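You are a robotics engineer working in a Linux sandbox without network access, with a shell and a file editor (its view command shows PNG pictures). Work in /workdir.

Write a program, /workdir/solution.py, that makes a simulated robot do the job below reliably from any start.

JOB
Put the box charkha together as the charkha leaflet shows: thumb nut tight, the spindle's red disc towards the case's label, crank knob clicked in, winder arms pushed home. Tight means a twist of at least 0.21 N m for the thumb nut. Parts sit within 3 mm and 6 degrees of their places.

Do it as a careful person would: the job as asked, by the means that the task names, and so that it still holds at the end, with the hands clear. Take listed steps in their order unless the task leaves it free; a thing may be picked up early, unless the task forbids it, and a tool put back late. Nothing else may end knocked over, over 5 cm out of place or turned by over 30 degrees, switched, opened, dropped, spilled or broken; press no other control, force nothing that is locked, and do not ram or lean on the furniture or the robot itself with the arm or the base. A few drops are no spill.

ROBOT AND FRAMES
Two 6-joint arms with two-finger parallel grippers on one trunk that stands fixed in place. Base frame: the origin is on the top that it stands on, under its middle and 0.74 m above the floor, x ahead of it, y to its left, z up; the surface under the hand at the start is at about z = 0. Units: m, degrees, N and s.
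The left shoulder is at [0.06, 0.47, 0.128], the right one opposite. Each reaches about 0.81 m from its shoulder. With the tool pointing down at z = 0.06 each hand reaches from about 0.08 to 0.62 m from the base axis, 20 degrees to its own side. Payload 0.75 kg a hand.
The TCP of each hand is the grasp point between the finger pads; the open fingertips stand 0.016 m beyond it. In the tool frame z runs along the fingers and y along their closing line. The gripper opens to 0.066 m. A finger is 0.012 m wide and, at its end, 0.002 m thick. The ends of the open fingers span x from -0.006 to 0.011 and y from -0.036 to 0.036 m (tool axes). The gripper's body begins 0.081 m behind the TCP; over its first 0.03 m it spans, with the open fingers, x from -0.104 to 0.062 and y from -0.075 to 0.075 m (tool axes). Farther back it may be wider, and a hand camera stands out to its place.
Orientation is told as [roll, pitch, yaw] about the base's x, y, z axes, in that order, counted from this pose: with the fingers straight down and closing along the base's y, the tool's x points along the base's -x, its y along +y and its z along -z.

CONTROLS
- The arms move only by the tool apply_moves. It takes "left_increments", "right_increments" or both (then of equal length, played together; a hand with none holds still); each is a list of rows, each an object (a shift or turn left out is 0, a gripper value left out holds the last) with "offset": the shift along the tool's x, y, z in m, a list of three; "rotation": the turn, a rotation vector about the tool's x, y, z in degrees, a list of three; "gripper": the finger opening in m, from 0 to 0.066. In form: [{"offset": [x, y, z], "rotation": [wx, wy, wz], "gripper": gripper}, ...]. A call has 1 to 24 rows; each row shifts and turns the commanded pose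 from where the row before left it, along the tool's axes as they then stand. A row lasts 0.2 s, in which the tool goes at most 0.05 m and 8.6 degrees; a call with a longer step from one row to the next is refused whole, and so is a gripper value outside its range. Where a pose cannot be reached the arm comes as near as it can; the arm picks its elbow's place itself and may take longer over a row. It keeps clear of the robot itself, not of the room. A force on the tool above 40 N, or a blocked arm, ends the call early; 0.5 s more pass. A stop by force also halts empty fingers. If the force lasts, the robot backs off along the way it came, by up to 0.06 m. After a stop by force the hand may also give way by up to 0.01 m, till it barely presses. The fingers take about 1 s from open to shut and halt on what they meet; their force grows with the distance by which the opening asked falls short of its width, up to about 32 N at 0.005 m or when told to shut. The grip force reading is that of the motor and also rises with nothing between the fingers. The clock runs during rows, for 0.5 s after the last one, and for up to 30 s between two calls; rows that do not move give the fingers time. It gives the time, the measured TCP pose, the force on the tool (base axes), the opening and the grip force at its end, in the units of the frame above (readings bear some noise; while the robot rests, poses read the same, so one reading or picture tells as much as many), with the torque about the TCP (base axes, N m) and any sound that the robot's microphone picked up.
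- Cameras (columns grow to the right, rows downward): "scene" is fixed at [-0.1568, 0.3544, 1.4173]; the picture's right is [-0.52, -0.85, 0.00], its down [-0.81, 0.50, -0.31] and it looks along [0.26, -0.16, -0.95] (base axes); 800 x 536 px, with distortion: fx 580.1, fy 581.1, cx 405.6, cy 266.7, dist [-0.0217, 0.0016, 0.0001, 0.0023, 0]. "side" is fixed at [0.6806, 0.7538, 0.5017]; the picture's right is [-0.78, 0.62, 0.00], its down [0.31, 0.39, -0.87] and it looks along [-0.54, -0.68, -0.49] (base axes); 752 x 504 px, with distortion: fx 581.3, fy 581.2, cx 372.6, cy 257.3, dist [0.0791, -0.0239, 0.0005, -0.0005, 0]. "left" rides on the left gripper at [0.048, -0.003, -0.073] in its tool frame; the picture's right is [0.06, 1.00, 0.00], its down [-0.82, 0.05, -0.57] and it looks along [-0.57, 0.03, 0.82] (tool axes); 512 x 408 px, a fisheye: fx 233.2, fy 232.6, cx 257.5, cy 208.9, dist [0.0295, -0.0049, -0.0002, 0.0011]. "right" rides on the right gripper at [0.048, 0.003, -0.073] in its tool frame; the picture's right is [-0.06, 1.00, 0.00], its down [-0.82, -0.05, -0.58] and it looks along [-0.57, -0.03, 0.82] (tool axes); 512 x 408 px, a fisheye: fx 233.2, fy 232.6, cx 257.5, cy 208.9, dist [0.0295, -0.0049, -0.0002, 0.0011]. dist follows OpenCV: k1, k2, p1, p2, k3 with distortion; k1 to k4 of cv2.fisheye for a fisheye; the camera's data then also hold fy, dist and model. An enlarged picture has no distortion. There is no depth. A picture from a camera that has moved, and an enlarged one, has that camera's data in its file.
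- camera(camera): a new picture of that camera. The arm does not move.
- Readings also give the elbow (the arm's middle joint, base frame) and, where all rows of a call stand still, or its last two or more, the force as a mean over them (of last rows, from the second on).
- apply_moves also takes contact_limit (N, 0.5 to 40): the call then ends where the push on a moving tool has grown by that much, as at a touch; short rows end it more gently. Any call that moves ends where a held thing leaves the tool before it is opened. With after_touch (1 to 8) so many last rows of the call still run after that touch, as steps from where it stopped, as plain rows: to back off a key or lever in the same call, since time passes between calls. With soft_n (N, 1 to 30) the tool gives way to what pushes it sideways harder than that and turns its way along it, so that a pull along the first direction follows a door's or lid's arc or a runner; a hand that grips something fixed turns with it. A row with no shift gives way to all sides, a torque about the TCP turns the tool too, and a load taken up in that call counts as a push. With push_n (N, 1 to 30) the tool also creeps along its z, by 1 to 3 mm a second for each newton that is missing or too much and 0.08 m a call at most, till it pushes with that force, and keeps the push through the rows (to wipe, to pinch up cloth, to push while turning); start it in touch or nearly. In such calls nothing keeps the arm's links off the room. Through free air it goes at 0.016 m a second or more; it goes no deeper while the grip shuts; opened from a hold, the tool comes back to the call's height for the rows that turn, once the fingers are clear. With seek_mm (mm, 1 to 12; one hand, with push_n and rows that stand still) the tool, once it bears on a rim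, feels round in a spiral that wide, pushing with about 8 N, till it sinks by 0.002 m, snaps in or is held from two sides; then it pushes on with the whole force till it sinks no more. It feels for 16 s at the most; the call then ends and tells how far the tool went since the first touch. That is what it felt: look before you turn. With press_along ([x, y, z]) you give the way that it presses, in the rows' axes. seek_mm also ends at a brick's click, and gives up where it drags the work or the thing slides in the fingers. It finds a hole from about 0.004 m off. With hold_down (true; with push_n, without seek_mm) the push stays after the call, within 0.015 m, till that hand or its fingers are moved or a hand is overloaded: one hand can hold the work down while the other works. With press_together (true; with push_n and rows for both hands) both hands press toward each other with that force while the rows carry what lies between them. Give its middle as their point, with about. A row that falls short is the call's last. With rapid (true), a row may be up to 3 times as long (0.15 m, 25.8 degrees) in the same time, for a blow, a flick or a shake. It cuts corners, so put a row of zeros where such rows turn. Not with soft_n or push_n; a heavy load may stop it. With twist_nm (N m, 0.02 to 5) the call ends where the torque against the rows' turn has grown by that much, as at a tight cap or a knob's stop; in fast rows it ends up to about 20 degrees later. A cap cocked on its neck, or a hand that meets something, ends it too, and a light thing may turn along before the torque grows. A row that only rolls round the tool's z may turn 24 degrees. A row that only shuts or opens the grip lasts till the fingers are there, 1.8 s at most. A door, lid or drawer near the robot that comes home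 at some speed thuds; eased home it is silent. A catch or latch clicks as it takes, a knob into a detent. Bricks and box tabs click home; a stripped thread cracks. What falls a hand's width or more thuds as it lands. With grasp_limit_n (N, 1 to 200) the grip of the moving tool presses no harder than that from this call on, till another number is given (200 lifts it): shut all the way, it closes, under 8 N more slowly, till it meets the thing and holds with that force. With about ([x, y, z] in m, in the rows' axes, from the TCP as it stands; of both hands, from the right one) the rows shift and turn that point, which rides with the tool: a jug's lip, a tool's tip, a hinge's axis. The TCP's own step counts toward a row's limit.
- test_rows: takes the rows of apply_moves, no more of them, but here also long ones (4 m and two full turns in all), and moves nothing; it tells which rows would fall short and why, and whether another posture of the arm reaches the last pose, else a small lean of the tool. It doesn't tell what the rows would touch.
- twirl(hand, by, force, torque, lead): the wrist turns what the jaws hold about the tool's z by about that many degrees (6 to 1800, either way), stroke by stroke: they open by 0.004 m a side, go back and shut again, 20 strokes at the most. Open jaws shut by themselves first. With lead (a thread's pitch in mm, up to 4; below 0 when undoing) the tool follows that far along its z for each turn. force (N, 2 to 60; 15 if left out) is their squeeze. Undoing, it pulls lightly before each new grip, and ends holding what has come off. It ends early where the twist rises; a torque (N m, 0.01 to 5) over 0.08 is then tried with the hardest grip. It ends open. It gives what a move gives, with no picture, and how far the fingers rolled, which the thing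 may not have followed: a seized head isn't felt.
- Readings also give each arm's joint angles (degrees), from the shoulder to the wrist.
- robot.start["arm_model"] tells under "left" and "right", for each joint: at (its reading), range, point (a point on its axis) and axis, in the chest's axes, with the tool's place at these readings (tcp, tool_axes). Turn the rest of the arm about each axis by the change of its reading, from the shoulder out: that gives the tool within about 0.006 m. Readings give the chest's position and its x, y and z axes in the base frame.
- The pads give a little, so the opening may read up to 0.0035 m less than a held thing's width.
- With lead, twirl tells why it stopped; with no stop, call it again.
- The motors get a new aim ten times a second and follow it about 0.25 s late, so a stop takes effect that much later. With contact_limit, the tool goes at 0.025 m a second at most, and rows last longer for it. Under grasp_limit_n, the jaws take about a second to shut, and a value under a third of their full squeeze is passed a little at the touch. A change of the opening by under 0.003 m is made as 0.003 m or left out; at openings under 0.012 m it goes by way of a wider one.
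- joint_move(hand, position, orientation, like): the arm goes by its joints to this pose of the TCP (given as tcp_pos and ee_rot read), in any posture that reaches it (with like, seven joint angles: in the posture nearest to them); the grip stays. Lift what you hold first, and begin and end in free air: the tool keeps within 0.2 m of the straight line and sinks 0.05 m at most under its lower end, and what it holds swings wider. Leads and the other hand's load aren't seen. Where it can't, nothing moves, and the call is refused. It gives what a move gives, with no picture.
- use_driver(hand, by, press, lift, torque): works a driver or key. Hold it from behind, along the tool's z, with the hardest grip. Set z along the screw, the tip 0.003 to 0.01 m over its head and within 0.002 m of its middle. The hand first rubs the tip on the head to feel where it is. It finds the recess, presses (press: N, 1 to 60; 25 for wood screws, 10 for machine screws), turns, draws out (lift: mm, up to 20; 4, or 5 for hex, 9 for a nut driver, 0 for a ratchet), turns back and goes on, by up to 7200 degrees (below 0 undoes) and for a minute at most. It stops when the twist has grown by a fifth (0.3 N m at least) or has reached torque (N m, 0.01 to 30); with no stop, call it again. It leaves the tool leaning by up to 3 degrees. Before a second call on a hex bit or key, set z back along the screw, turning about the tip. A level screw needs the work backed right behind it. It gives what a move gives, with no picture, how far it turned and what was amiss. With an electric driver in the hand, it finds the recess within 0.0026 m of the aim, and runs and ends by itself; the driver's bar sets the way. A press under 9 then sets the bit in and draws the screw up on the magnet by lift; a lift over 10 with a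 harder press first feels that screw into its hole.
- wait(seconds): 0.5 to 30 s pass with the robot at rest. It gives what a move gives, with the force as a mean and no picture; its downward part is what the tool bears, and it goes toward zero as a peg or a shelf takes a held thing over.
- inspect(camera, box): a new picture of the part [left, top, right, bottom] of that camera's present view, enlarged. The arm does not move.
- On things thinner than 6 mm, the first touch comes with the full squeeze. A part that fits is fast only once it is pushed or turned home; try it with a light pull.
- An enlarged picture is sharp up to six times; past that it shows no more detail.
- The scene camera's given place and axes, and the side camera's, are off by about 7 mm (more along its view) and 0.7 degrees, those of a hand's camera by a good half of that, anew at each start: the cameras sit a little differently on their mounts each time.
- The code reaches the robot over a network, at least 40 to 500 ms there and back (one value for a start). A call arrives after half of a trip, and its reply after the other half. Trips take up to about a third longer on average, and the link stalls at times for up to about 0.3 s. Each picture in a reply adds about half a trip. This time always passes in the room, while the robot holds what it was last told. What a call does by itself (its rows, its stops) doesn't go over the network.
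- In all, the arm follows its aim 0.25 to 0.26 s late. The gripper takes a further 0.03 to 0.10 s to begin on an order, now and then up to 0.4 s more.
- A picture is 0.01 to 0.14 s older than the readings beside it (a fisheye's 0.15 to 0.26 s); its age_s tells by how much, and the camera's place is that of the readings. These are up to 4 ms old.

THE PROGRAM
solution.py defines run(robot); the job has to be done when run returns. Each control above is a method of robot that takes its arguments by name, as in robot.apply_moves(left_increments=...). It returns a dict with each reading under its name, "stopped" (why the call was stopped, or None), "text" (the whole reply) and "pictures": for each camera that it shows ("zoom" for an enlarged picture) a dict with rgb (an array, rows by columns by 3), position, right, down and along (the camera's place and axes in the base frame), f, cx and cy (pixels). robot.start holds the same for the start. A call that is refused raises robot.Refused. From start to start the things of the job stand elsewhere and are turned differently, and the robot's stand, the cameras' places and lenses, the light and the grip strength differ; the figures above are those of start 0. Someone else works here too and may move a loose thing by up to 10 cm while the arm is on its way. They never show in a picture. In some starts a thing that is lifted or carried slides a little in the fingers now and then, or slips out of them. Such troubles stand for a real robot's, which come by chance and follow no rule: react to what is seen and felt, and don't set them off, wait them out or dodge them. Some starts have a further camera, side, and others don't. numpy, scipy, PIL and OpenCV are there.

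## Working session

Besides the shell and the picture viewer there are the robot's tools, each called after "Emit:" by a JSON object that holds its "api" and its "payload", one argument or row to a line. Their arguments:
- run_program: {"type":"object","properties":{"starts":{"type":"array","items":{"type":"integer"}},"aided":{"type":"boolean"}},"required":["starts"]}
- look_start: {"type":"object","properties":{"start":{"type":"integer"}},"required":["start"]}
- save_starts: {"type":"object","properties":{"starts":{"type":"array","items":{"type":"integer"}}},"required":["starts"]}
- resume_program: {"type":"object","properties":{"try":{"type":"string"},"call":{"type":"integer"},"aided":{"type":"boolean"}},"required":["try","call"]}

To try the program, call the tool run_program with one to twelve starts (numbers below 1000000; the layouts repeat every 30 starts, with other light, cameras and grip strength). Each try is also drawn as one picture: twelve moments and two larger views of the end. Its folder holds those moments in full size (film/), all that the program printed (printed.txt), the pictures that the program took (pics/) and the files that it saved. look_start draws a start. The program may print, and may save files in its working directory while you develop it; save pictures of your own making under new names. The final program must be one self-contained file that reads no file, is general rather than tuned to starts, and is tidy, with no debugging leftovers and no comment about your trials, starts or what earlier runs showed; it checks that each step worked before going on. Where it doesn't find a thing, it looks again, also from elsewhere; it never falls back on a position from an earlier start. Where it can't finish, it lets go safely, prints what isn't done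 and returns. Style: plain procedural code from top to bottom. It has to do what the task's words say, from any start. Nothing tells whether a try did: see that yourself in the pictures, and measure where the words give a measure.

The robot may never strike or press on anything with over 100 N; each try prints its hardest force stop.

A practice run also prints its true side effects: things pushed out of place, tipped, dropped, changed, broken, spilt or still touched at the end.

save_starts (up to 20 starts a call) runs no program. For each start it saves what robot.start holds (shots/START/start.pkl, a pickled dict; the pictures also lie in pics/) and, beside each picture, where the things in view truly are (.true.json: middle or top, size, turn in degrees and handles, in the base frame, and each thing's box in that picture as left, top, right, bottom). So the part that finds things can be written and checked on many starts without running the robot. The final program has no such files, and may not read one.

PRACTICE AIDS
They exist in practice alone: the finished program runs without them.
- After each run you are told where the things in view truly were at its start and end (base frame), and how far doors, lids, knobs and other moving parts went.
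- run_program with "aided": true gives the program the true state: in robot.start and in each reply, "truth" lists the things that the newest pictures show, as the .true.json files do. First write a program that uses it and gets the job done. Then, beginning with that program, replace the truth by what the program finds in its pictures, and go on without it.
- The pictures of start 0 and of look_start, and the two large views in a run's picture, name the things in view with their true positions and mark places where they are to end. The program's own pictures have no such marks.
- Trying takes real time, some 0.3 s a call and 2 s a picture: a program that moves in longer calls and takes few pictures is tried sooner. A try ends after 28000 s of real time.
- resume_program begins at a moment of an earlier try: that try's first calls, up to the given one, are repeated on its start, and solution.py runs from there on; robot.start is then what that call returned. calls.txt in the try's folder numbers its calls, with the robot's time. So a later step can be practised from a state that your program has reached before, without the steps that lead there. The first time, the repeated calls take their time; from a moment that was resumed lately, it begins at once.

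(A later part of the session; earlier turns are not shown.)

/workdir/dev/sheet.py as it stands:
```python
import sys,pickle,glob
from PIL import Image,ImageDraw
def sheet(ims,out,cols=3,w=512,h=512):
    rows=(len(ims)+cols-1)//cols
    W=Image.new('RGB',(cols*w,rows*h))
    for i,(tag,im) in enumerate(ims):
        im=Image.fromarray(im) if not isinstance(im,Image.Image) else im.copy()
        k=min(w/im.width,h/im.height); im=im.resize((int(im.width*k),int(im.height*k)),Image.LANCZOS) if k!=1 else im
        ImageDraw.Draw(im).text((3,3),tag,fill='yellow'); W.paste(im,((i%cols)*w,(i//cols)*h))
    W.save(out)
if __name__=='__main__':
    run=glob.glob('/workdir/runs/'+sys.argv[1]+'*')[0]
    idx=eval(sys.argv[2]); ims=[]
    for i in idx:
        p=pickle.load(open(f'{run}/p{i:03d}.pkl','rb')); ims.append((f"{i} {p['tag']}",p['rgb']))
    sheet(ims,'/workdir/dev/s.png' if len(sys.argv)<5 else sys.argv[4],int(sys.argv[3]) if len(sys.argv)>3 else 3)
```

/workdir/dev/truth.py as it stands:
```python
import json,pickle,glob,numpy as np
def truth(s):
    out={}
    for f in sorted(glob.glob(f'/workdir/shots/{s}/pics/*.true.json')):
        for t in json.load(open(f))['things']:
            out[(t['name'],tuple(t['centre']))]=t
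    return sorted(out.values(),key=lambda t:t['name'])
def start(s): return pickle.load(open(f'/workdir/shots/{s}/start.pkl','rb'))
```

```bash
cd /workdir; cat src/c_*.py src/d_*.py; grep -n "^def " src/a_*.py src/b_*.py src/i_*.py | cut -d: -f3
```

```text
# ---------------------------------------------------------------- the kit and the gripper

CLOTH, HOLE, BLACK = (95, 115, 135), (45, 32, 22), (62, 60, 60)
TEAK, BEECH, ROSEWOOD, RED = (170, 115, 78), (225, 178, 112), (105, 64, 58), (215, 40, 45)
# A fourth value marks a metal: it mirrors what is round it, so its edges may show any step in tone.
STEEL, BRASS = (170, 158, 145, 1), (205, 165, 60, 1)
ALUMINIUM, MIRROR = (190, 188, 182, 1), (150, 160, 170, 1)

FLOOR, RIM, STUD_X, TALL_X, SHORT_X = 16, 24.45, -108, -22, 105
STUD_TOP, TALL_TOP, SHORT_TOP = 42.3, 85.6, 66.2
HOLDER_HOLE, NOTCH_X, CRANK_X, DISC_TOP, SOCKET_Z = 22, -26, 48, 11.2, 31.5


def bore(r, z, x=0.0):
    return opening(circle(r, z, x, 0, 16), UP, HOLE)


def case_fittings():
    pins = [lathe([(2.8, FLOOR), (2.8, top - 2), (1.9, top)], STEEL, x, 0, 12)
            for x, top in ((STUD_X, STUD_TOP), (TALL_X, TALL_TOP), (SHORT_X, SHORT_TOP))]
    return join(*pins, *[box(-166, -126.4, y - 3.1, y + 3.1, FLOOR, 20.8, ROSEWOOD) for y in (-32.9, 32.9)])


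def case_model():
    outer, inner = (-190.1, 190.1, -80, 80), (-183.2, 183.2, -73.15, 73.15)
    rims = loft([rect(*outer, 0), rect(*outer, RIM), rect(*inner, RIM + 1e-4), rect(*inner, FLOOR)], TEAK)
    boards = [box(*outer, 0, FLOOR, TEAK)]
    boards += [box(*outer[:2], inner[k], outer[k], 0, RIM, TEAK) for k in (2, 3)]
    boards += [box(inner[k], outer[k], *outer[2:], 0, RIM, TEAK) for k in (0, 1)]
    return join({"edges": rims["edges"][4:16], "cells": []}, *map(bulk, boards), case_fittings())


def holder_model():
    pieces = [box(-38, 38, -29, 29, 0, 11.7, BEECH), bore(3.55, 11.7, HOLDER_HOLE)]
    for s in (1, -1):
        pieces.append(box(NOTCH_X - 10.9, NOTCH_X + 10.9, 21.05 * s, 29 * s, 11.7, 33.8, BEECH))
        pieces += [loft([rect(NOTCH_X + k * gap, NOTCH_X + k * 10.9, 21.05 * s, 29 * s, z)
                         for gap, z in ((2.1, 33.8), (2.1, 39.7), (5.9, 45.9))], BEECH) for k in (1, -1)]
    return join(*pieces)


def wheel_model(r, low, high, top):
    return join(lathe([(r, low), (r, high)], BEECH, n=56), lathe([(15, high + 0.7), (15, top - 0.7)], BEECH),
                bulk(lathe([(15, 0), (15, top - 1), (14, top)], BEECH)), bore(3.25, top))


def hub_model():
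    socket = opening([(25, y, SOCKET_Z + z) for y, z in ((-6.3, -6.1), (6.3, -6.1), (6.3, 6.1), (-6.3, 6.1))],
                     (1, 0, 0), (15, 10, 10))
    return join(box(-25, 25, -25, 25, 20, 42, ROSEWOOD), lathe([(15, 0), (15, 20)], ROSEWOOD),
                *[placed(socket, upright((0, 0, 0), k * np.pi / 2)) for k in range(4)])


def winder_arm_model():
    bar = loft([[(x, -w, 6 - w), (x, w, 6 - w), (x, w, 6 + w), (x, -w, 6 + w)]
                for x, w in ((-44.1, 4.35), (-40, 6.08), (44.1, 6.08))], BEECH)
    return join(bar, lathe([(4.45, 12.08), (2.45, 27.7), (4.8, 36), (3.05, 39.1)], BEECH, 37.1, 0, 12))


MODELS = {
    "case": case_model(),
    "spindle holder": holder_model(),
    "thumb nut": join(opening(circle(13.85, 17), UP, ALUMINIUM), bore(3.28, 17.05),
                      bulk(lathe([(13.85, 5), (13.85, 16.9)], MIRROR)), bulk(lathe([(7, 0), (7, 5)], MIRROR))),
    "spindle": join(lathe([(1.45, -42), (1.45, 80), (0.8, 82)], STEEL, n=8), lathe([(10.65, 36.1), (10.65, 38.1)], RED),
                    lathe([(5.5, -19), (6.75, -17.5), (6.75, -4), (4.95, 0), (6.75, 4), (6.75, 17.5), (5.5, 19)],
                          BLACK, n=16)),
    "brass bush": join(lathe([(8.4, 0), (8.98, 0.6), (8.98, 11.5), (8.4, 12.1)], BRASS), bore(3.28, 12.1)),
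    "small wheel": wheel_model(44, 15.85, 24.2, 40),
    "large wheel": wheel_model(66, 1, DISC_TOP, 32),
    "crank knob": join(lathe([(1.7, 0), (2.87, 1.9), (2.87, 10)], STEEL, n=12),
                       lathe([(7.9, 10), (7.9, 13.1), (6.45, 17), (8.93, 26.1), (8.85, 36.8), (5, 41)], RED, n=20)),
    "winder hub": hub_model(),
    "winder arm": winder_arm_model(),
    "spindle rest": join(box(-32, 32, -18, 18, 0, 7.3, TEAK),
                         *[box(21 * s, 29 * s, 2.2 * k, 10 * k, 7.3, 24.8, TEAK) for s in (1, -1) for k in (1, -1)]),
    "knob block": join(box(-30, 30, -20, 20, 0, 20, TEAK), bore(3.5, 20)),
    "mast": lathe([(50, 0), (50, 45), (28, 65), (28, 400)], BLACK, n=12),
    "arm base": lathe([(103, 0), (103, 15), (78, 30), (78, 160)], BLACK, n=16),
}
ON_REST = pose(rot_y(np.pi / 2), (0, 0, 21.3 * MM))
ROUND = ("thumb nut", "brass bush", "small wheel", "large wheel", "crank knob", "spindle")
SPINNING = (*ROUND, "winder hub")


@lru_cache(None)
def skin_of(kind):
    return skin(MODELS[kind], {"mast": 12, "arm base": 12, "case": 5}.get(kind, 3.5) * MM)


@lru_cache(None)
def middle_of(kind):
    return skin_of(kind).mean(0) * ((0, 0, 1) if kind in ROUND else 1)


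@lru_cache(None)
def stances(kind):
    """The poses in which a part can lie on a flat top, its middle over the origin; the usual one first."""
    planes = ConvexHull(np.vstack([c["corners"] for c in MODELS[kind]["cells"]])).equations
    down, height = planes[:, :3], -(planes[:, :3] @ middle_of(kind) + planes[:, 3])
    steady = (height / np.maximum(down @ down.T, 1e-9)).min(1) > height - 1e-6
    upright_first = down[:, 2] < -0.999 if kind not in ("crank knob", "spindle") else 0
    found = []
    for k in np.argsort(height - upright_first):
        if steady[k] and not any(abs(down[k, 2] + M[2, 2]) < 0.1 if kind in ROUND else -M[2, :3] @ down[k] > 0.96
                                 for M in found):
            R = turn_onto(down[k], -UP) if down[k, 2] < 0.999 else rot_x(np.pi)
            found.append(pose(R, UP * height[k] - R @ middle_of(kind)))
    return found


def finger(side, g):
    return loft([rect(-20.3, 17.8, side * (g / 2 + 5.1), side * (g / 2 + 25.2), -35),
                 rect(-1.9, 8, side * g / 2, side * (g / 2 + 1.5), 15.9)], BLACK)


@lru_cache(64)
def seen_fingers(g):
    """The fingers at an opening of g mm as the hand camera sees them, in the tool's frame."""
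    return join(*[dict(finger(s, g), edges=finger(s, g)["edges"][4:]) for s in (1, -1)],
                *[bulk(box(-30, 28, s * (g / 2 + 5), s * (g / 2 + 70), -68, -27, BLACK)) for s in (1, -1)])


@lru_cache(64)
def gripper(g):
    """The room that the hand takes at an opening of g mm, with some to spare round its body."""
    return join(*[finger(s, g) for s in (1, -1)],
                *[box(-26, 24, s * (g / 2 + 4), s * (g / 2 + 44), -81, -30, BLACK) for s in (1, -1)],
                box(-110, 67, -80, 80, -150, -76, BLACK), box(28, 68, -22, 22, -81, -66, BLACK),
                box(-40, 40, -40, 40, -240, -150, BLACK))


# ---------------------------------------------------------------- fitting models to pictures

SURE = 0.5  # the share of a model's outline that has to lie on edges for a fit to be believed


def pixels(view, X):
    """Where points of the camera's frame lie in the picture."""
    x, y, z = X[..., 0], X[..., 1], X[..., 2]
    if view.get("model") == "fisheye":
        r = np.hypot(x, y) + 1e-12
        t = np.arctan2(r, z)
        k1, k2, k3, k4 = view["dist"]
        s = t * (1 + t * t * (k1 + t * t * (k2 + t * t * (k3 + t * t * k4)))) / r
    else:
        s = 1 / np.maximum(z, 1e-3)
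    return np.stack([view["cx"] + view["f"] * s * x, view["cy"] + view.get("fy", view["f"]) * s * y], -1)


def pixel_rays(view):
    """The direction of each pixel of a fisheye picture, in the camera's frame."""
    h, w = view["rgb"].shape[:2]
    x, y = np.meshgrid((np.arange(w) - view["cx"]) / view["f"], (np.arange(h) - view["cy"]) / view["fy"])
    r, t = np.hypot(x, y) + 1e-12, np.linspace(0, 1.55, 300)
    t = np.interp(r, (pixels(view, np.c_[np.sin(t), 0 * t, np.cos(t)])[:, 0] - view["cx"]) / view["f"], t)
    return np.stack([np.sin(t) * x / r, np.sin(t) * y / r, np.cos(t)], -1).astype(np.float32)


def in_picture(view, u, margin=4):
    h, w = view["rgb"].shape[:2]
    ok = (u[..., 0] > margin) & (u[..., 0] < w - 1 - margin) & (u[..., 1] > margin) & (u[..., 1] < h - 1 - margin)
    if view.get("model") == "fisheye":
        ok &= np.hypot(u[..., 0] - view["cx"], u[..., 1] - view["cy"]) < 0.48 * w - margin
    return ok


def tones(rgb):
    """Brightness and two hue channels, on a log scale so that shadows change only the first."""
    g = np.log(np.asarray(rgb, np.float32) + 24)
    return np.stack([g.mean(-1) / 0.3, (g[..., 0] - g[..., 2]) / 0.22, (g[..., 0] - g[..., 1]) / 0.18], -1)


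def cast(scene, eye, rays):
    """Distance to, and shaded colour of, the first solid along each ray."""
    depth = np.full(len(rays), 9.0)
    colour = np.tile(np.r_[CLOTH, 0.0], (len(rays), 1))
    for model, M in scene:
        R = M[:3, :3]
        o, d = (eye - M[:3, 3]) @ R, rays @ R
        for c in model["cells"]:
            to = c["middle"] - o
            near = np.flatnonzero(to @ to - np.maximum(d @ to, 0) ** 2 < c["radius"] ** 2)
            if len(near) == 0:
                continue
            n = c["planes"][:, :3]
            rate = d[near] @ n.T
            t = (c["planes"][:, 3] - n @ o) / np.where(rate == 0, 1e-12, rate)
            entry = np.where(rate < 0, t, -1.0)
            face = entry.argmax(1)
            first = entry[np.arange(len(near)), face]
            hit = (first > 0) & (first < np.where(rate >= 0, t, 9.0).min(1)) & (first < depth[near])
            depth[near[hit]] = first[hit]
            colour[near[hit]] = c["colour"] * (0.5 + 0.5 * np.maximum(n[face[hit]] @ R[2], -0.3))[:, None]
    return depth, colour


def outline(model, M, view, others=(), gap=5.0, most=450):
    """Sample points on the model's visible edges, with the step in tone expected across each."""
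    C = view["pose"]
    eye, E = C[:3, 3], model["edges"]
    to_eye = apply(inv(M), eye) - E[:, 0]
    front, front2 = (to_eye * E[:, 2]).sum(1) > 0, (to_eye * E[:, 3]).sum(1) > 0
    index = np.flatnonzero((front != front2) | (front & ((E[:, 2] * E[:, 3]).sum(1) < 0.87)))
    K = inv(C) @ M
    steps = np.linspace(0, 1, 9)
    ends = apply(K, E[index, :1] + steps[:, None] * (E[index, 1:2] - E[index, :1]))
    u = pixels(view, ends)
    seen = in_picture(view, u, -60) & (ends[..., 2] > 0.01)
    length = np.minimum(norm(np.diff(u, axis=1), axis=2), 300) * (seen[:, 1:] | seen[:, :-1])
    total = np.r_[0, np.cumsum(length)]
    gap = max(gap, total[-1] / (2 * most))
    at = np.arange(gap / 2, total[-1], gap)
    k = np.searchsorted(total, at) - 1
    edge, part = index[k // 8], (k % 8 + (at - total[k]) / (total[k + 1] - total[k])) / 8
    X = E[edge, 0] + part[:, None] * (E[edge, 1] - E[edge, 0])
    D = unit(E[edge, 1] - E[edge, 0])
    ok = in_picture(view, pixels(view, apply(K, X)))
    X, D = X[ok], D[ok]
    to = apply(M, X) - eye
    ray = unit(to)
    across = unit(np.cross(ray, D @ M[:3, :3].T)) / view["f"]
    scene = [(model, M), *others, *[hider for hider in view["hiders"] if hider[0] is not model]]
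    depth, colour = cast(scene, eye, np.vstack([unit(ray + across), unit(ray - across)]))
    depth, colour = depth.reshape(2, -1), colour.reshape(2, -1, 4)
    step = tones(colour[0, :, :3]) - tones(colour[1, :, :3])
    matt = colour[..., 3:].max(0) == 0
    slack = 0.6 * MM + 4 * norm(to, axis=1) / view["f"]
    ok = (depth.max(0) > norm(to, axis=1) - slack) & (depth.min(0) > norm(to, axis=1) - 6 * slack)
    ok &= norm(step, axis=1) > 0.4
    return {"X": X[ok], "D": D[ok], "step": unit(step * matt)[ok], "weight": np.minimum(1, norm(step[ok], axis=1) / 2)}


def linearise(samples, M, view):
    """Pixels and normals of the samples, and how the pixels move with a twist of the model."""
    K = inv(view["pose"]) @ M
    X = samples["X"]
    P = apply(K, X)
    u = pixels(view, P)
    J = np.stack([(pixels(view, P + 1e-6 * K[:3, a]) - u) / 1e-6 for a in range(3)], 2)
    tangent = unit((J @ samples["D"][..., None])[..., 0])
    return u, np.c_[-tangent[:, 1], tangent[:, 0]], np.concatenate([J, np.cross(X[:, None], J)], 2)


def toned(view, level=0):
    """The picture's tones, halved in size so many times."""
    levels = view.setdefault("tones", [])
    while len(levels) <= level:
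        levels.append(cv2.pyrDown(levels[-1]) if levels else tones(view["rgb"]))
    return levels[level]


def strength(change, step):
    """How much of a measured change in tone counts: all that goes with the expected step, else a part of it."""
    return np.maximum((change * step).sum(-1), np.where(step.any(-1), 0.6, 0.75) * norm(change, axis=-1))


def likeness(change, step):
    """How well measured changes in tone agree with the expected steps, from 0 to 1."""
    along = np.maximum(strength(change, step), 0) ** 2
    return along / (along + 0.25) * along / ((change * change).sum(-1) + 1e-6)


def read_at(image, u):
    u = u.astype(np.float32)
    return cv2.remap(image, u[..., 0], u[..., 1], cv2.INTER_LINEAR, borderMode=cv2.BORDER_REPLICATE)


def search(sets, M, spread, rng, count=700):
    """A coarse-to-fine random search for the twist that lays the samples on like edges."""
    lin = []
    for view, samples in sets:
        pick = slice(None, None, 1 + len(samples["X"]) * len(sets) // 160)
        lin.append((view, samples["step"][pick].astype(np.float32), samples["weight"][pick],
                    *[a[pick] for a in linearise(samples, M, view)]))
    x = rng.standard_normal((count, 6)) @ spread.T
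    x[0], size, to_sigma = 0, 1.0, inv(spread)
    while True:
        score, finest = -0.01 * (norm(x @ to_sigma.T, axis=1) ** 2) / 6, True
        for view, step, weight, u, n, J in lin:
            reach = size * np.sqrt(((n[:, None] @ J @ spread) ** 2).sum((1, 2)).mean())
            level = int(np.clip(np.ceil(np.log2(reach / 3.5)), 0, 4))
            finest &= reach < 1.6
            at = (u + (x @ J.reshape(-1, 6).T).reshape(len(x), -1, 2)) / 2 ** level
            image = toned(view, level)
            change = read_at(image, at + 1.3 * n) - read_at(image, at - 1.3 * n)
            score += likeness(change, step) @ weight / weight.sum() / len(lin)
        best = x[np.argsort(-score)[:12]]
        if finest or size < 0.02:
            return best[0]
        size /= 2
        x = best[np.arange(count // 2) % 12] + size * rng.standard_normal((count // 2, 6)) @ spread.T
        x[:12] = best


def edge_offsets(view, samples, u, n, reach):
    """For each sample, the distance along its normal to the likeliest edge, and that edge's likeness."""
    s = np.arange(-reach - 3, reach + 3.01, 0.5)
    line = u[:, None] + s[:, None] * n[:, None]
    side = 1.5 * np.c_[n[:, 1], -n[:, 0]][:, None]
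    profile = sum(read_at(toned(view), line + k * side) for k in (-1, 0, 1)) / 3
    k = np.arange(-5, 6) * 0.5
    kernel = k * np.exp(-k * k / 1.3)
    change = cv2.filter2D(profile, -1, (3 * kernel / (kernel @ k))[None].astype(np.float32))[:, 5:-5]
    s = s[6:-6]
    along = strength(change, samples["step"][:, None])
    peak = (along[:, 1:-1] > along[:, :-2]) & (along[:, 1:-1] >= along[:, 2:])
    like = likeness(change[:, 1:-1], samples["step"][:, None]) * peak
    j, i = (like * np.exp(-(s / reach) ** 2)).argmax(1), np.arange(len(u))
    a, b, c = along[i, j], along[i, j + 1], along[i, j + 2]
    return s[j] + np.clip(0.25 * (a - c) / np.minimum(a - 2 * b + c, -1e-6), -0.5, 0.5), like[i, j]


def fit(model, start, views, sigma, others=(), coarse=True):
    """Fit a model to pictures. sigma says how far it may be from start, along and about its own axes.

    Returns the pose, the share of its outline that lies on like edges, and the pose's covariance.
    """
    spread = np.diag(sigma) if np.ndim(sigma) == 1 else sigma
    prior = inv(spread @ spread.T)
    M, H, score = start, prior, 0.0
    for stage, reaches in enumerate([(), (4, 3), (2.5, 2, 2)]):
        if stage == 0 and not coarse:
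            continue
        sets = [(v, outline(v.get("subject", model), M, v, others)) for v in views]
        sets = [(v, s) for v, s in sets if len(s["X"]) >= 8]
        if not sets:
            return start, 0.0, inv(prior)
        if stage == 0:
            M = M @ twist(search(sets, M, spread, np.random.default_rng(0)))
        for reach in reaches:
            rows = []
            for view, samples in sets:
                u, n, J = linearise(samples, M, view)
                d, like = edge_offsets(view, samples, u, n, reach)
                rows.append(np.c_[(n[:, None] @ J)[:, 0], d, like, samples["weight"]])
            rows = np.vstack(rows)
            J, d, like, weight = rows[:, :6], *rows[:, 6:].T
            x, away = np.zeros(6), untwist(inv(start) @ M)
            for _ in range(4):
                w = like * weight / (1 + ((d - J @ x) / (0.35 * reach)) ** 2) ** 2
                H = prior + J.T @ (J * w[:, None])
                x = np.linalg.solve(H, J.T @ (w * d) - prior @ away)
            M = M @ twist(x)
            score = np.average(np.minimum(1, like / 0.4) * (np.abs(d - J @ x) < 1.2), weights=weight)
    return M, score, inv(H)


def rot_x(a)
def rot_y(a)
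def rot_z(a)
def rot(vector)
def rotvec(R)
def pose(R=np.eye(3), p=(0, 0, 0))
def shift(x, y, z)
def twist(x)
def untwist(M)
def apply(M, X)
def unit(v)
def wrap(a, period=2 * np.pi)
def heading(v)
def tilt_of(M)
def turn_onto(a, b)
def about(point, R)
def upright(p, yaw=0.0)
def cell(normals, points, corners, colour)
def loft(rings, colour)
def rect(x0, x1, y0, y1, z)
def circle(r, z, x=0.0, y=0.0, n=32)
def box(x0, x1, y0, y1, z0, z1, colour)
def lathe(profile, colour, x=0.0, y=0.0, n=32)
def bulk(model)
def opening(ring, normal, colour)
def join(*models)
def skin(model, gap=4 * MM)
def placed(model, M)
def shades(view)
def learn_cloth(arm, views)
def grown(mask, by)
def covered_by(scene, view)
def surfaces(view)
def table_votes(views)
def guess_case(views)
def map_strangers(views)
def solids(*but)
def loose(kind, M, shifts, turns)
def blobs_in(view)
def match_shape(blob, kind, stance, floor)
def colour_fits(kind, shade)
def best_views(views, kind, M, count=3)
def confirm(kind, M, views)
def find_parts(views, kinds, any_stance=False)
```

```bash
cd /workdir; cat src/i_*.py | sed -n 95,205p; awk -F'c' '{print}' runs/023_start34/log.txt | grep -n "c8[4-9][0-9]\]\|c9[0-9][0-9]\]" | grep -v "settle" | head -90 | cut -c1-190
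```

```text
def solids(*but):
    return [(MODELS[t["kind"]], t["pose"]) for t in things
            if t["kind"] in MODELS and not in_hand(t) and not any(t is b for b in but)]


def loose(kind, M, shifts, turns):
    """The spread of a part that may be shifted along the base's axes and turned about them at its middle."""
    R = M[:3, :3].T
    return np.block([[R * shifts, np.cross(middle_of(kind), R.T).T * turns], [0 * R, R * turns]])


def blobs_in(view):
    """The patches of a picture that are not cloth and no known thing, each with the pixels round it."""
    kinds = surfaces(view)
    known = grown(covered_by(solids(), view), 3)
    count, labels, boxes, _ = cv2.connectedComponentsWithStats(np.uint8((kinds >= PALE) & ~known))
    rays, found = arms[view["arm"]]["rays"], []
    for k in range(1, count):
        x, y, w, h, area = boxes[k]
        pad = max(w, h) // 2 + 3
        step = 1 + (max(w, h) + 2 * pad) // 60
        part = np.s_[max(0, y - pad):y + h + pad, max(0, x - pad):x + w + pad]
        mask, cut = labels[part] == k, (view["blind"] | known)[part]
        rim = grown(mask, 1) & ~mask
        told = (~cut & (kinds[part] != HIDDEN))[::step, ::step]
        blob = {"view": view, "rays": rays[part][::step, ::step][told] @ view["pose"][:3, :3].T,
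                "mask": mask[::step, ::step][told], "cut": cut[rim].mean(), "shade": np.median(view["shade"][part][mask], 0)}
        if 45 < area < 30000 and blob["cut"] < 0.5 and blob["mask"].sum() > 20:
            blob["middle"] = unit(blob["rays"][blob["mask"]].mean(0))
            if blob["middle"][2] < -0.55:
                found.append(blob)
    return found


def match_shape(blob, kind, stance, floor):
    """The pose, in one stance, whose silhouette is most like the blob, and how much they overlap."""
    eye, rays, mask = blob["view"]["pose"][:3, 3], blob["rays"], blob["mask"]
    height = floor + apply(stance, middle_of(kind))[2]

    def on_plane(ray):
        return (eye + ray * (height - eye[2]) / ray[2]) * (1, 1, 0)

    best = (0, None)
    for yaw in np.arange(1 if kind in ROUND and abs(stance[2, 2]) > 0.999 else 24) * 15 * DEG:
        M = upright(on_plane(blob["middle"]) + floor * UP, yaw) @ stance
        hit = cast([(MODELS[kind], M)], eye, rays)[0] < 9
        if not 0.35 < hit.sum() / mask.sum() < 2:
            break
        M = shift(*on_plane(blob["middle"]) - on_plane(rays[hit].mean(0))) @ M
        hit = cast([(MODELS[kind], M)], eye, rays)[0] < 9
        best = max(best, ((hit & mask).sum() / (hit | mask).sum(), M), key=lambda b: b[0])
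    return best


def colour_fits(kind, shade):
    bright, warm, green = shade
    if kind == "crank knob":
        return green < -0.17
    if kind == "thumb nut":
        return warm < 0.55 and bright > -0.1
    if kind == "winder hub":
        return green < -0.03 and bright < 0.15
    return green > -0.03 if kind in ("spindle holder", "winder arm", "small wheel", "large wheel", "brass bush") else True


def best_views(views, kind, M, count=3):
    """The views in which a part at M is nearest and least hidden."""
    ranked = []
    for view in views:
        u = pixels(view, apply(inv(view["pose"]) @ M, skin_of(kind)[::9]))
        inside = in_picture(view, u)
        surfaces(view)
        share = (~view["blind"][tuple(u[inside].astype(int).T[::-1])]).sum() / len(u)
        if share > 0.6:
            ranked.append((norm(view["pose"][:3, 3] - M[:3, 3]) / share ** 2, len(ranked), view))
    return [view for _, _, view in sorted(ranked)[:count]]


def confirm(kind, M, views):
    """Fit a guess to the edges in the best views. Returns the mean score and pose."""
    others = solids()
    for turn in (8 * DEG, 2 * DEG):
        spread = loose(kind, M, np.array([2.5, 2.5, 0.3]) * MM, np.array([0.002, 0.002, turn]))
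        fits = [fit(MODELS[kind], M, [view], spread, others) for view in best_views(views, kind, M)]
        if not fits:
            return 0, M
        scores = np.array([f[1] for f in fits])
        M = M @ twist(np.average([untwist(inv(M) @ f[0]) for f in fits], 0, scores ** 4 + 1e-9))
    return scores.mean(), M


def find_parts(views, kinds, any_stance=False):
    """All that looks like one of these kinds and is not known yet, as (score, kind, pose), the best first."""
    blobs = sorted((b for v in views for b in blobs_in(v)), key=lambda b: b["middle"][2] + 2 * b["cut"])
    found = []
    for blob in blobs:
        eye = blob["view"]["pose"][:3, 3]
        sure = [(MODELS[kind], M) for score, kind, M in found if score > 0.66]
        if (cast(sure, eye, blob["rays"][blob["mask"]])[0] < 9).mean() > 0.3:
            continue
        guesses = [(*match_shape(blob, kind, stance, 0), kind) for kind in kinds if colour_fits(kind, blob["shade"])
                   for stance in stances(kind)[:None if any_stance else 1]]
        guesses = sorted((g for g in guesses if g[0] > 0.52), key=lambda g: -g[0])[:3]
        for overlap, M, kind in guesses:
            flips = (0,) if kind in ROUND and abs(M[2, 2]) > 0.999 else (0, np.pi)
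            score, M = max((confirm(kind, about(apply(M, middle_of(kind)), rot_z(a)) @ M, views) for a in flips),
                           key=lambda f: f[0])
            found.append((score * min(1, overlap + 0.2), kind, M))
    found.sort(key=lambda f: -f[0])
    centres = [apply(M, middle_of(kind)) for _, kind, M in found]
    return [f for k, f in enumerate(found) if f[0] > SURE and all(norm(c - centres[k]) > 0.02 for c in centres[:k])]
404:[p211 2725s c840]   case 0.92 [-0.04  0.75  0.13] [-0.   -0.01  0.04]
405:[p212 2727s c841]   part winder hub 0.64 [ 0.09  0.29 -1.29] [0.56 0.09 0.3 ]
406:[p213 2730s c842]   part winder arm 0.68 [-0.35 -0.74  0.11] [ 0.09 -0.09 -0.15]
407:[p213 2730s c842] SEATED winder arm 0.68 [0.76 0.   0.11] [0.09 0.1  0.2 ]
408:[p213 2730s c842] MARK fitted winder arm cpu 100
409:[p213 2737s c844] plan winder arm 0.21 left goal width 12.20 depth 0.15 least 3.00 tilt 0.00
410:[p214 2746s c847]   look winder arm [np.float64(0.67), np.float64(0.36)] [-0.17  1.07 -1.39] [ 0.06 -0.09  0.49]
412:[p214 2752s c849]   at grasp [-0.78 -0.33 -0.1 ]
413:[p215 2763s c853]   grip winder arm 0.91 [0.05 0.35 0.33] [ 0.03  2.92 -0.18] w 10.90
414:[p215 2763s c853] MARK fetched winder arm cpu 103
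415:[p217 2778s c857]   grip winder arm 0.80 [ 0.88 -0.09 -0.45] [-0.06 -0.64 -0.02] w 10.90
416:[p217 2778s c857]   case 0.86 [ 1.14 -0.85 -0.66] [0.05 0.39 0.12]
417:[p218 2783s c858]   part winder hub 0.84 [-1.19 -0.85 -0.27] [0.02 0.01 0.21]
418:[p218 2783s c858]   change [ 0.85 -1.45 -1.18] [-0.    1.04 -0.31]
421:[p220 2806s c865]   grip winder arm 0.85 [-0.11 -0.01  0.13] [-0.02  0.05 -0.03] w 10.90
422:[p220 2806s c865]   case 0.90 [0.09 0.03 0.  ] [0.02 0.   0.03]
423:[p221 2808s c866]   part winder hub 0.78 [ 0.24 -0.42 -0.18] [-0.02 -0.11  0.03]
424:[p221 2808s c866]   change [ 0.14 -0.33  0.08] [ 0.02 -0.16 -0.03]
425:[p221 2816s c867]   slip on 1.25 [16.12  1.58  1.48] [ 6.2 -4.2 -0.4]
426:[p223 2835s c873]   grip winder arm 0.81 [ 0.39  0.01 -0.09] [-0.23 -0.44  0.04] w 10.90
427:[p223 2835s c873]   case 0.87 [ 0.49 -0.93 -0.02] [0.16 0.34 0.06]
428:[p224 2838s c874]   part winder hub 0.62 [0.11 1.17 0.01] [-0.09 -0.    2.04]
429:[p224 2838s c874]   change [0.98 2.79 0.09] [ 0.11  0.78 -2.14]
433:[p226 2869s c882]   grip winder arm 0.80 [0.24 0.02 0.09] [-0.01  0.34 -0.09] w 10.90
434:[p226 2869s c882]   case 0.90 [-0.07 -0.02 -0.1 ] [-0.01  0.02 -0.05]
435:[p227 2872s c883]   part winder hub 0.85 [-0.39  0.1  -0.26] [-0.13 -0.25  0.04]
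436:[p227 2872s c883]   change [-0.47  0.22  0.06] [ 0.14 -0.57  0.1 ]
437:[p227 2882s c884]   slip on 1.54 [15.77  1.41  1.48] [ 4.8 -4.6  0. ]
438:[p229 2901s c890]   grip winder arm 0.81 [-0.25  0.02 -0.13] [-0.02 -0.26  0.01] w 10.90
439:[p229 2901s c890]   case 0.84 [ 0.47  0.15 -0.39] [0.01 0.12 0.05]
440:[p230 2904s c891]   part winder hub 0.81 [-0.49  0.14 -0.19] [-0.02  0.04  2.91]
441:[p230 2904s c891]   change [-0.34  3.75 -0.71] [-0.05  0.4  -2.98]
443:[p232 2924s c897]   grip winder arm 0.79 [0.36 0.01 0.17] [ 0.01  0.48 -0.06] w 10.90
444:[p232 2924s c897]   case 0.88 [0.08 0.18 0.2 ] [ 0.03  0.01 -0.  ]
445:[p233 2927s c898]   part winder hub 0.82 [ 0.26 -0.05  0.03] [ 0.02 -0.19 -0.04]
446:[p233 2927s c898]   change [0.48 0.06 0.65] [-0.06 -0.66  0.1 ]
447:[p233 2936s c899]   slip on 2.16 [15.04  2.41  0.82] [ 4.6 -3.6 -0.4]
448:[p235 2953s c905]   grip winder arm 0.76 [-0.74 -0.02 -0.16] [-0.12 -0.18  0.05] w 10.90
449:[p235 2953s c905]   case 0.83 [-0.15 -0.61  0.05] [-0.01  0.07  0.03]
450:[p236 2956s c906]   part winder hub 0.76 [-0.45  0.52 -0.21] [-0.04  0.03  2.62]
451:[p236 2956s c906]   change [-1.56  3.04 -0.34] [ 0.09  0.27 -2.69]
455:[p238 2985s c914]   grip winder arm 0.78 [-0.16  0.03 -0.09] [ 0.05  0.07 -0.07] w 10.90
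456:[p238 2985s c914]   case 0.89 [-0.05  0.24  0.02] [ 0.03  0.02 -0.04]
457:[p239 2988s c915]   part winder hub 0.83 [ 0.2  -0.17 -0.07] [ 0.01 -0.19 -0.05]
458:[p239 2988s c915]   change [-0.16 -0.04  0.09] [-0.07 -0.24  0.17]
459:[p239 2995s c916]   slip on 0.49 [16.32  5.87  2.04] [ 4.1 -3.2 -0.6]
460:[p241 3012s c922]   grip winder arm 0.80 [-0.16  0.02  0.29] [ 0.03  0.31 -0.01] w 10.90
461:[p241 3012s c922]   case 0.83 [ 0.44  0.04 -0.89] [ 0.03  0.07 -0.01]
462:[p242 3016s c923]   part winder hub 0.75 [-0.34  0.08  0.3 ] [0.08 0.09 5.35]
463:[p242 3016s c923]   change [-1.01  6.3  -0.34] [-0.33 -0.19 -5.33]
467:[p244 3046s c931]   grip winder arm 0.78 [-0.05 -0.03 -0.17] [0.01 0.16 0.  ] w 10.90
468:[p244 3046s c931]   case 0.87 [0.08 0.17 0.29] [0.03 0.   0.  ]
469:[p245 3049s c932]   part winder hub 0.83 [ 0.22 -0.29  0.24] [-0.03 -0.06 -0.  ]
470:[p245 3049s c932]   change [ 0.19 -0.1   0.41] [ 0.   -0.21 -0.  ]
471:[p245 3058s c933]   slip on 0.70 [15.98  4.87  2.17] [ 3.6 -3.   0.2]
472:[p247 3076s c939]   grip winder arm 0.80 [-1.14  0.08  1.29] [ 0.17  1.16 -0.08] w 10.90
473:[p247 3076s c939]   case 0.84 [-0.05 -0.21  0.5 ] [-0.08  0.15  0.01]
474:[p248 3080s c940]   part winder hub 0.73 [-0.16  0.44 -0.71] [-0.13 -0.13  2.8 ]
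475:[p248 3080s c940]   change [-2.44  3.1   1.26] [-0.1  -1.11 -2.75]
479:[p250 3107s c948]   grip winder arm 0.78 [ 0.1  -0.04 -0.2 ] [0.04 0.22 0.01] w 10.90
480:[p250 3107s c948]   case 0.87 [ 0.19  0.1  -0.01] [-0.01 -0.01  0.03]
481:[p251 3110s c949]   part winder hub 0.79 [ 0.3  -0.28  0.79] [ 0.06  0.07 -0.03]
482:[p251 3110s c949]   change [ 0.62 -0.22  0.52] [-0.1  -0.17 -0.01]
483:[p251 3118s c950]   slip on 2.54 [14.5   2.95  2.72] [ 3.4 -3.4  1.4]
484:[p253 3132s c956]   grip winder arm 0.82 [ 1.22 -0.02  0.12] [-0.03  0.21  0.05] w 10.90
485:[p253 3132s c956]   case 0.86 [ 0.09  0.12 -0.01] [-0.1   0.2  -0.05]
486:[p254 3136s c957]   part winder hub 0.70 [-0.16 -0.42  0.04] [ 0.07 -0.02  0.43]
487:[p254 3136s c957]   change [0.86 0.42 0.4 ] [-0.01 -0.03 -0.42]
491:[p256 3165s c965]   grip winder arm 0.81 [-0.06 -0.02 -0.14] [ 0.03  0.13 -0.02] w 10.90
492:[p256 3165s c965]   case 0.89 [ 0.08  0.01 -0.11] [-0.01  0.   -0.01]
493:[p257 3168s c966]   part winder hub 0.80 [-0.11  0.29 -0.13] [-0.05 -0.16  0.01]
494:[p257 3168s c966]   change [-0.22  0.34 -0.22] [ 0.07 -0.26  0.01]
495:[p257 3177s c967]   slip on 0.78 [15.93  4.36 -0.31] [ 3.9 -3.5 -0.4]
496:[p257 3183s c969] TROUBLE the winder arm does not go on
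497:[p257 3183s c969] MARK trouble cpu 110
498:[p258 3196s c973]   grip winder arm 0.94 [-0.65 -0.01 -0.61] [ 0.03  0.01 -0.03] w 10.90
500:[p258 3203s c975]   set down [ 1.19 -0.67  0.47]
501:[p259 3211s c979]   look winder arm [np.float64(0.59), np.float64(0.37)] [-0.91  0.66 -1.03] [-0.09  0.02 -0.4 ]
502:[p259 3214s c979] plan winder arm 0.18 left goal width 12.20 depth 0.15 least 3.00 tilt 0.09
503:[p260 3223s c982]   look winder arm [np.float64(0.67), np.float64(0.41)] [ 0.07 -0.13 -0.19] [-0.02 -0.04  0.  ]
506:[p260 3233s c985]   at grasp [ 0.28  0.74 -1.3 ]
507:[p261 3244s c989]   grip winder arm 0.93 [ 0.41  0.67 -0.24] [-0.05  2.88 -0.17] w 10.90
508:[p261 3244s c989] MARK fetched winder arm cpu 115
509:[p263 3258s c993]   grip winder arm 0.81 [-0.63 -0.08  0.65] [ 0.12  1.19 -0.03] w 10.90
510:[p263 3258s c993]   case 0.88 [-0.11  0.38 -0.04] [-0.11  0.03 -0.03]
511:[p264 3263s c994]   part winder hub 0.78 [-0.04 -0.35 -0.42] [-0.13 -0.06  2.49]
512:[p264 3263s c994]   change [-1.83  2.67  0.23] [ 0.02 -1.16 -2.44]
```

```bash
cd /workdir/dev; cat show.py; cat lib.py | head -60; ls ../runs/023_start34/pics | sed -n 215,226p
```

```text
# show.py RUN "[picture numbers]" [cols] [size]: pictures with the fits that used them
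from lib import *
ims=[]
for spec in sys.argv[1].split('+'):
  run,idx=spec.split(':')
  V,F=load(run)
  for n in eval(idx):
    v=ready(V[n]); fs=[f for f in F if v['n'] in f['views']]
    items=[(MODELS[f['kind']],f['M']) for f in fs]
    o=others_of(v,fs[-1]['kind'],fs[-1]['start']) if fs else []
    ims.append(('%s %d '%(run,v['n'])+' '.join('%s %.2f'%(f['tag'],f['score']) for f in fs),draw(v,items,o) if 'RAW' not in os.environ else v['rgb']))
c=int(sys.argv[2]) if len(sys.argv)>2 else 3; w=int(sys.argv[3]) if len(sys.argv)>3 else 512
sheet(ims,'/workdir/dev/s.png',min(c,len(ims)),w,w)
import glob,pickle,sys,json,time,os
exec(compile(''.join(open(f).read() for f in sorted(glob.glob('/workdir/src/*.py'))),'src','exec'))
from PIL import Image
from sheet import sheet
np.set_printoptions(precision=2,suppress=True,linewidth=200)
def note(*a): print(*[('%.2f'%x if isinstance(x,float) else x) for x in a])
def keep(v): pass
def rundir(r): return glob.glob(f'/workdir/runs/{r}')[0]
def views_of(run,idx=None):
    d=rundir(run); V=pickle.load(open(d+'/views.pkl','rb'))
    F=[f for f in sorted(glob.glob(d+'/pics/*.png')) if not os.path.basename(f).startswith('000_')]
    F=F[len(F)-len(V):] if len(F)>len(V)+1 else F
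    out=[]
    for k in (range(len(V)) if idx is None else idx):
        V[k]['rgb']=np.array(Image.open(F[k]).convert('RGB')); out.append(V[k])
    return out
def draw(v,items,others=(),scale=1,gamma=.8):
    im=cv2.resize((255*(v['rgb']/255.)**gamma).astype(np.uint8),None,fx=scale,fy=scale,interpolation=cv2.INTER_CUBIC)
    for k,(m,M) in enumerate(items):
        s=outline(m,M,v,[o for j,o in enumerate(items) if j!=k]+list(others),4/scale,1500)
        for p in (pixels(v,apply(inv(v['pose'])@M,s['X']))+.5)*scale-.5:
            x,y=int(round(p[0])),int(round(p[1])); im[y,x:x+2]=[(0,255,0),(0,255,255),(255,0,255)][k%3]
    return im
from truth import truth,start as start_of
def fake(run):
    V=views_of(run); arms.clear(); things.clear()
    for v in V:
        if v['arm'] not in arms and v.get('model')=='fisheye':
            arms[v['arm']]={'name':v['arm'],'shoulder':v['shoulder'],'errors':v['errors'].copy(),'mount':v['mount'],'sightings':[],'held':None,'rays':pixel_rays(v),'q':v['q'],'trim':np.zeros(6),'width':66,'opening':66}
    for v in V:
        v.setdefault('hand',[(seen_fingers(round(v['width'])),np.eye(4))]); aimed(v)
    return V
CASE={1:(.3,.18),6:(.3,.08)}
def true_case(s):
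    c=[t for t in truth(s%30) if 'case' in t['name']]
    return upright([*(c[0]['centre'][:2] if c else CASE[s%30]),0],-np.pi/2)
S13=[0,1,6,9,14,15,17,21,26,29]
def calibrated(s):
    V=fake(f'013_start{s}'); E,C=pickle.load(open('/workdir/dev/cal13.pkl','rb'))[s]
    for h,(e,m) in E.items(): arms[h]['errors']=e; arms[h]['mount']=m
    return [aimed(v) for v in V if v.get('model')=='fisheye' and v['width']>60],C
def true_things(s,C):
    K=C@inv(true_case(s)); out=[]
    for t in truth(s%30):
        if t['name'] not in MODELS or 'leaf' in t['name']: continue
        M=upright([*t['centre'][:2],0],t['yaw']*DEG)
        out.append((t['name'],K@M,t))
    return out

def stream(f):
    out=[]
    if os.path.exists(f):
        with open(f,'rb') as h:
            try:
                while True: out.append(pickle.load(h))
            except Exception: pass
    return out
def record(*a): pass
def load(run):
    d=rundir(run); V=stream(d+'/views.pks')
1192_zoom.json
1192_zoom.png
1196_zoom.json
1196_zoom.png
119_zoom.json
119_zoom.png
1204_zoom.json
1204_zoom.png
1207_left.json
1207_left.png
1208_zoom.json
1208_zoom.png
```

```bash
cd /workdir/dev; python3 show.py "023_start34:[218,219,220,224,225,226]" 3 640
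```

```text
(no output)
```

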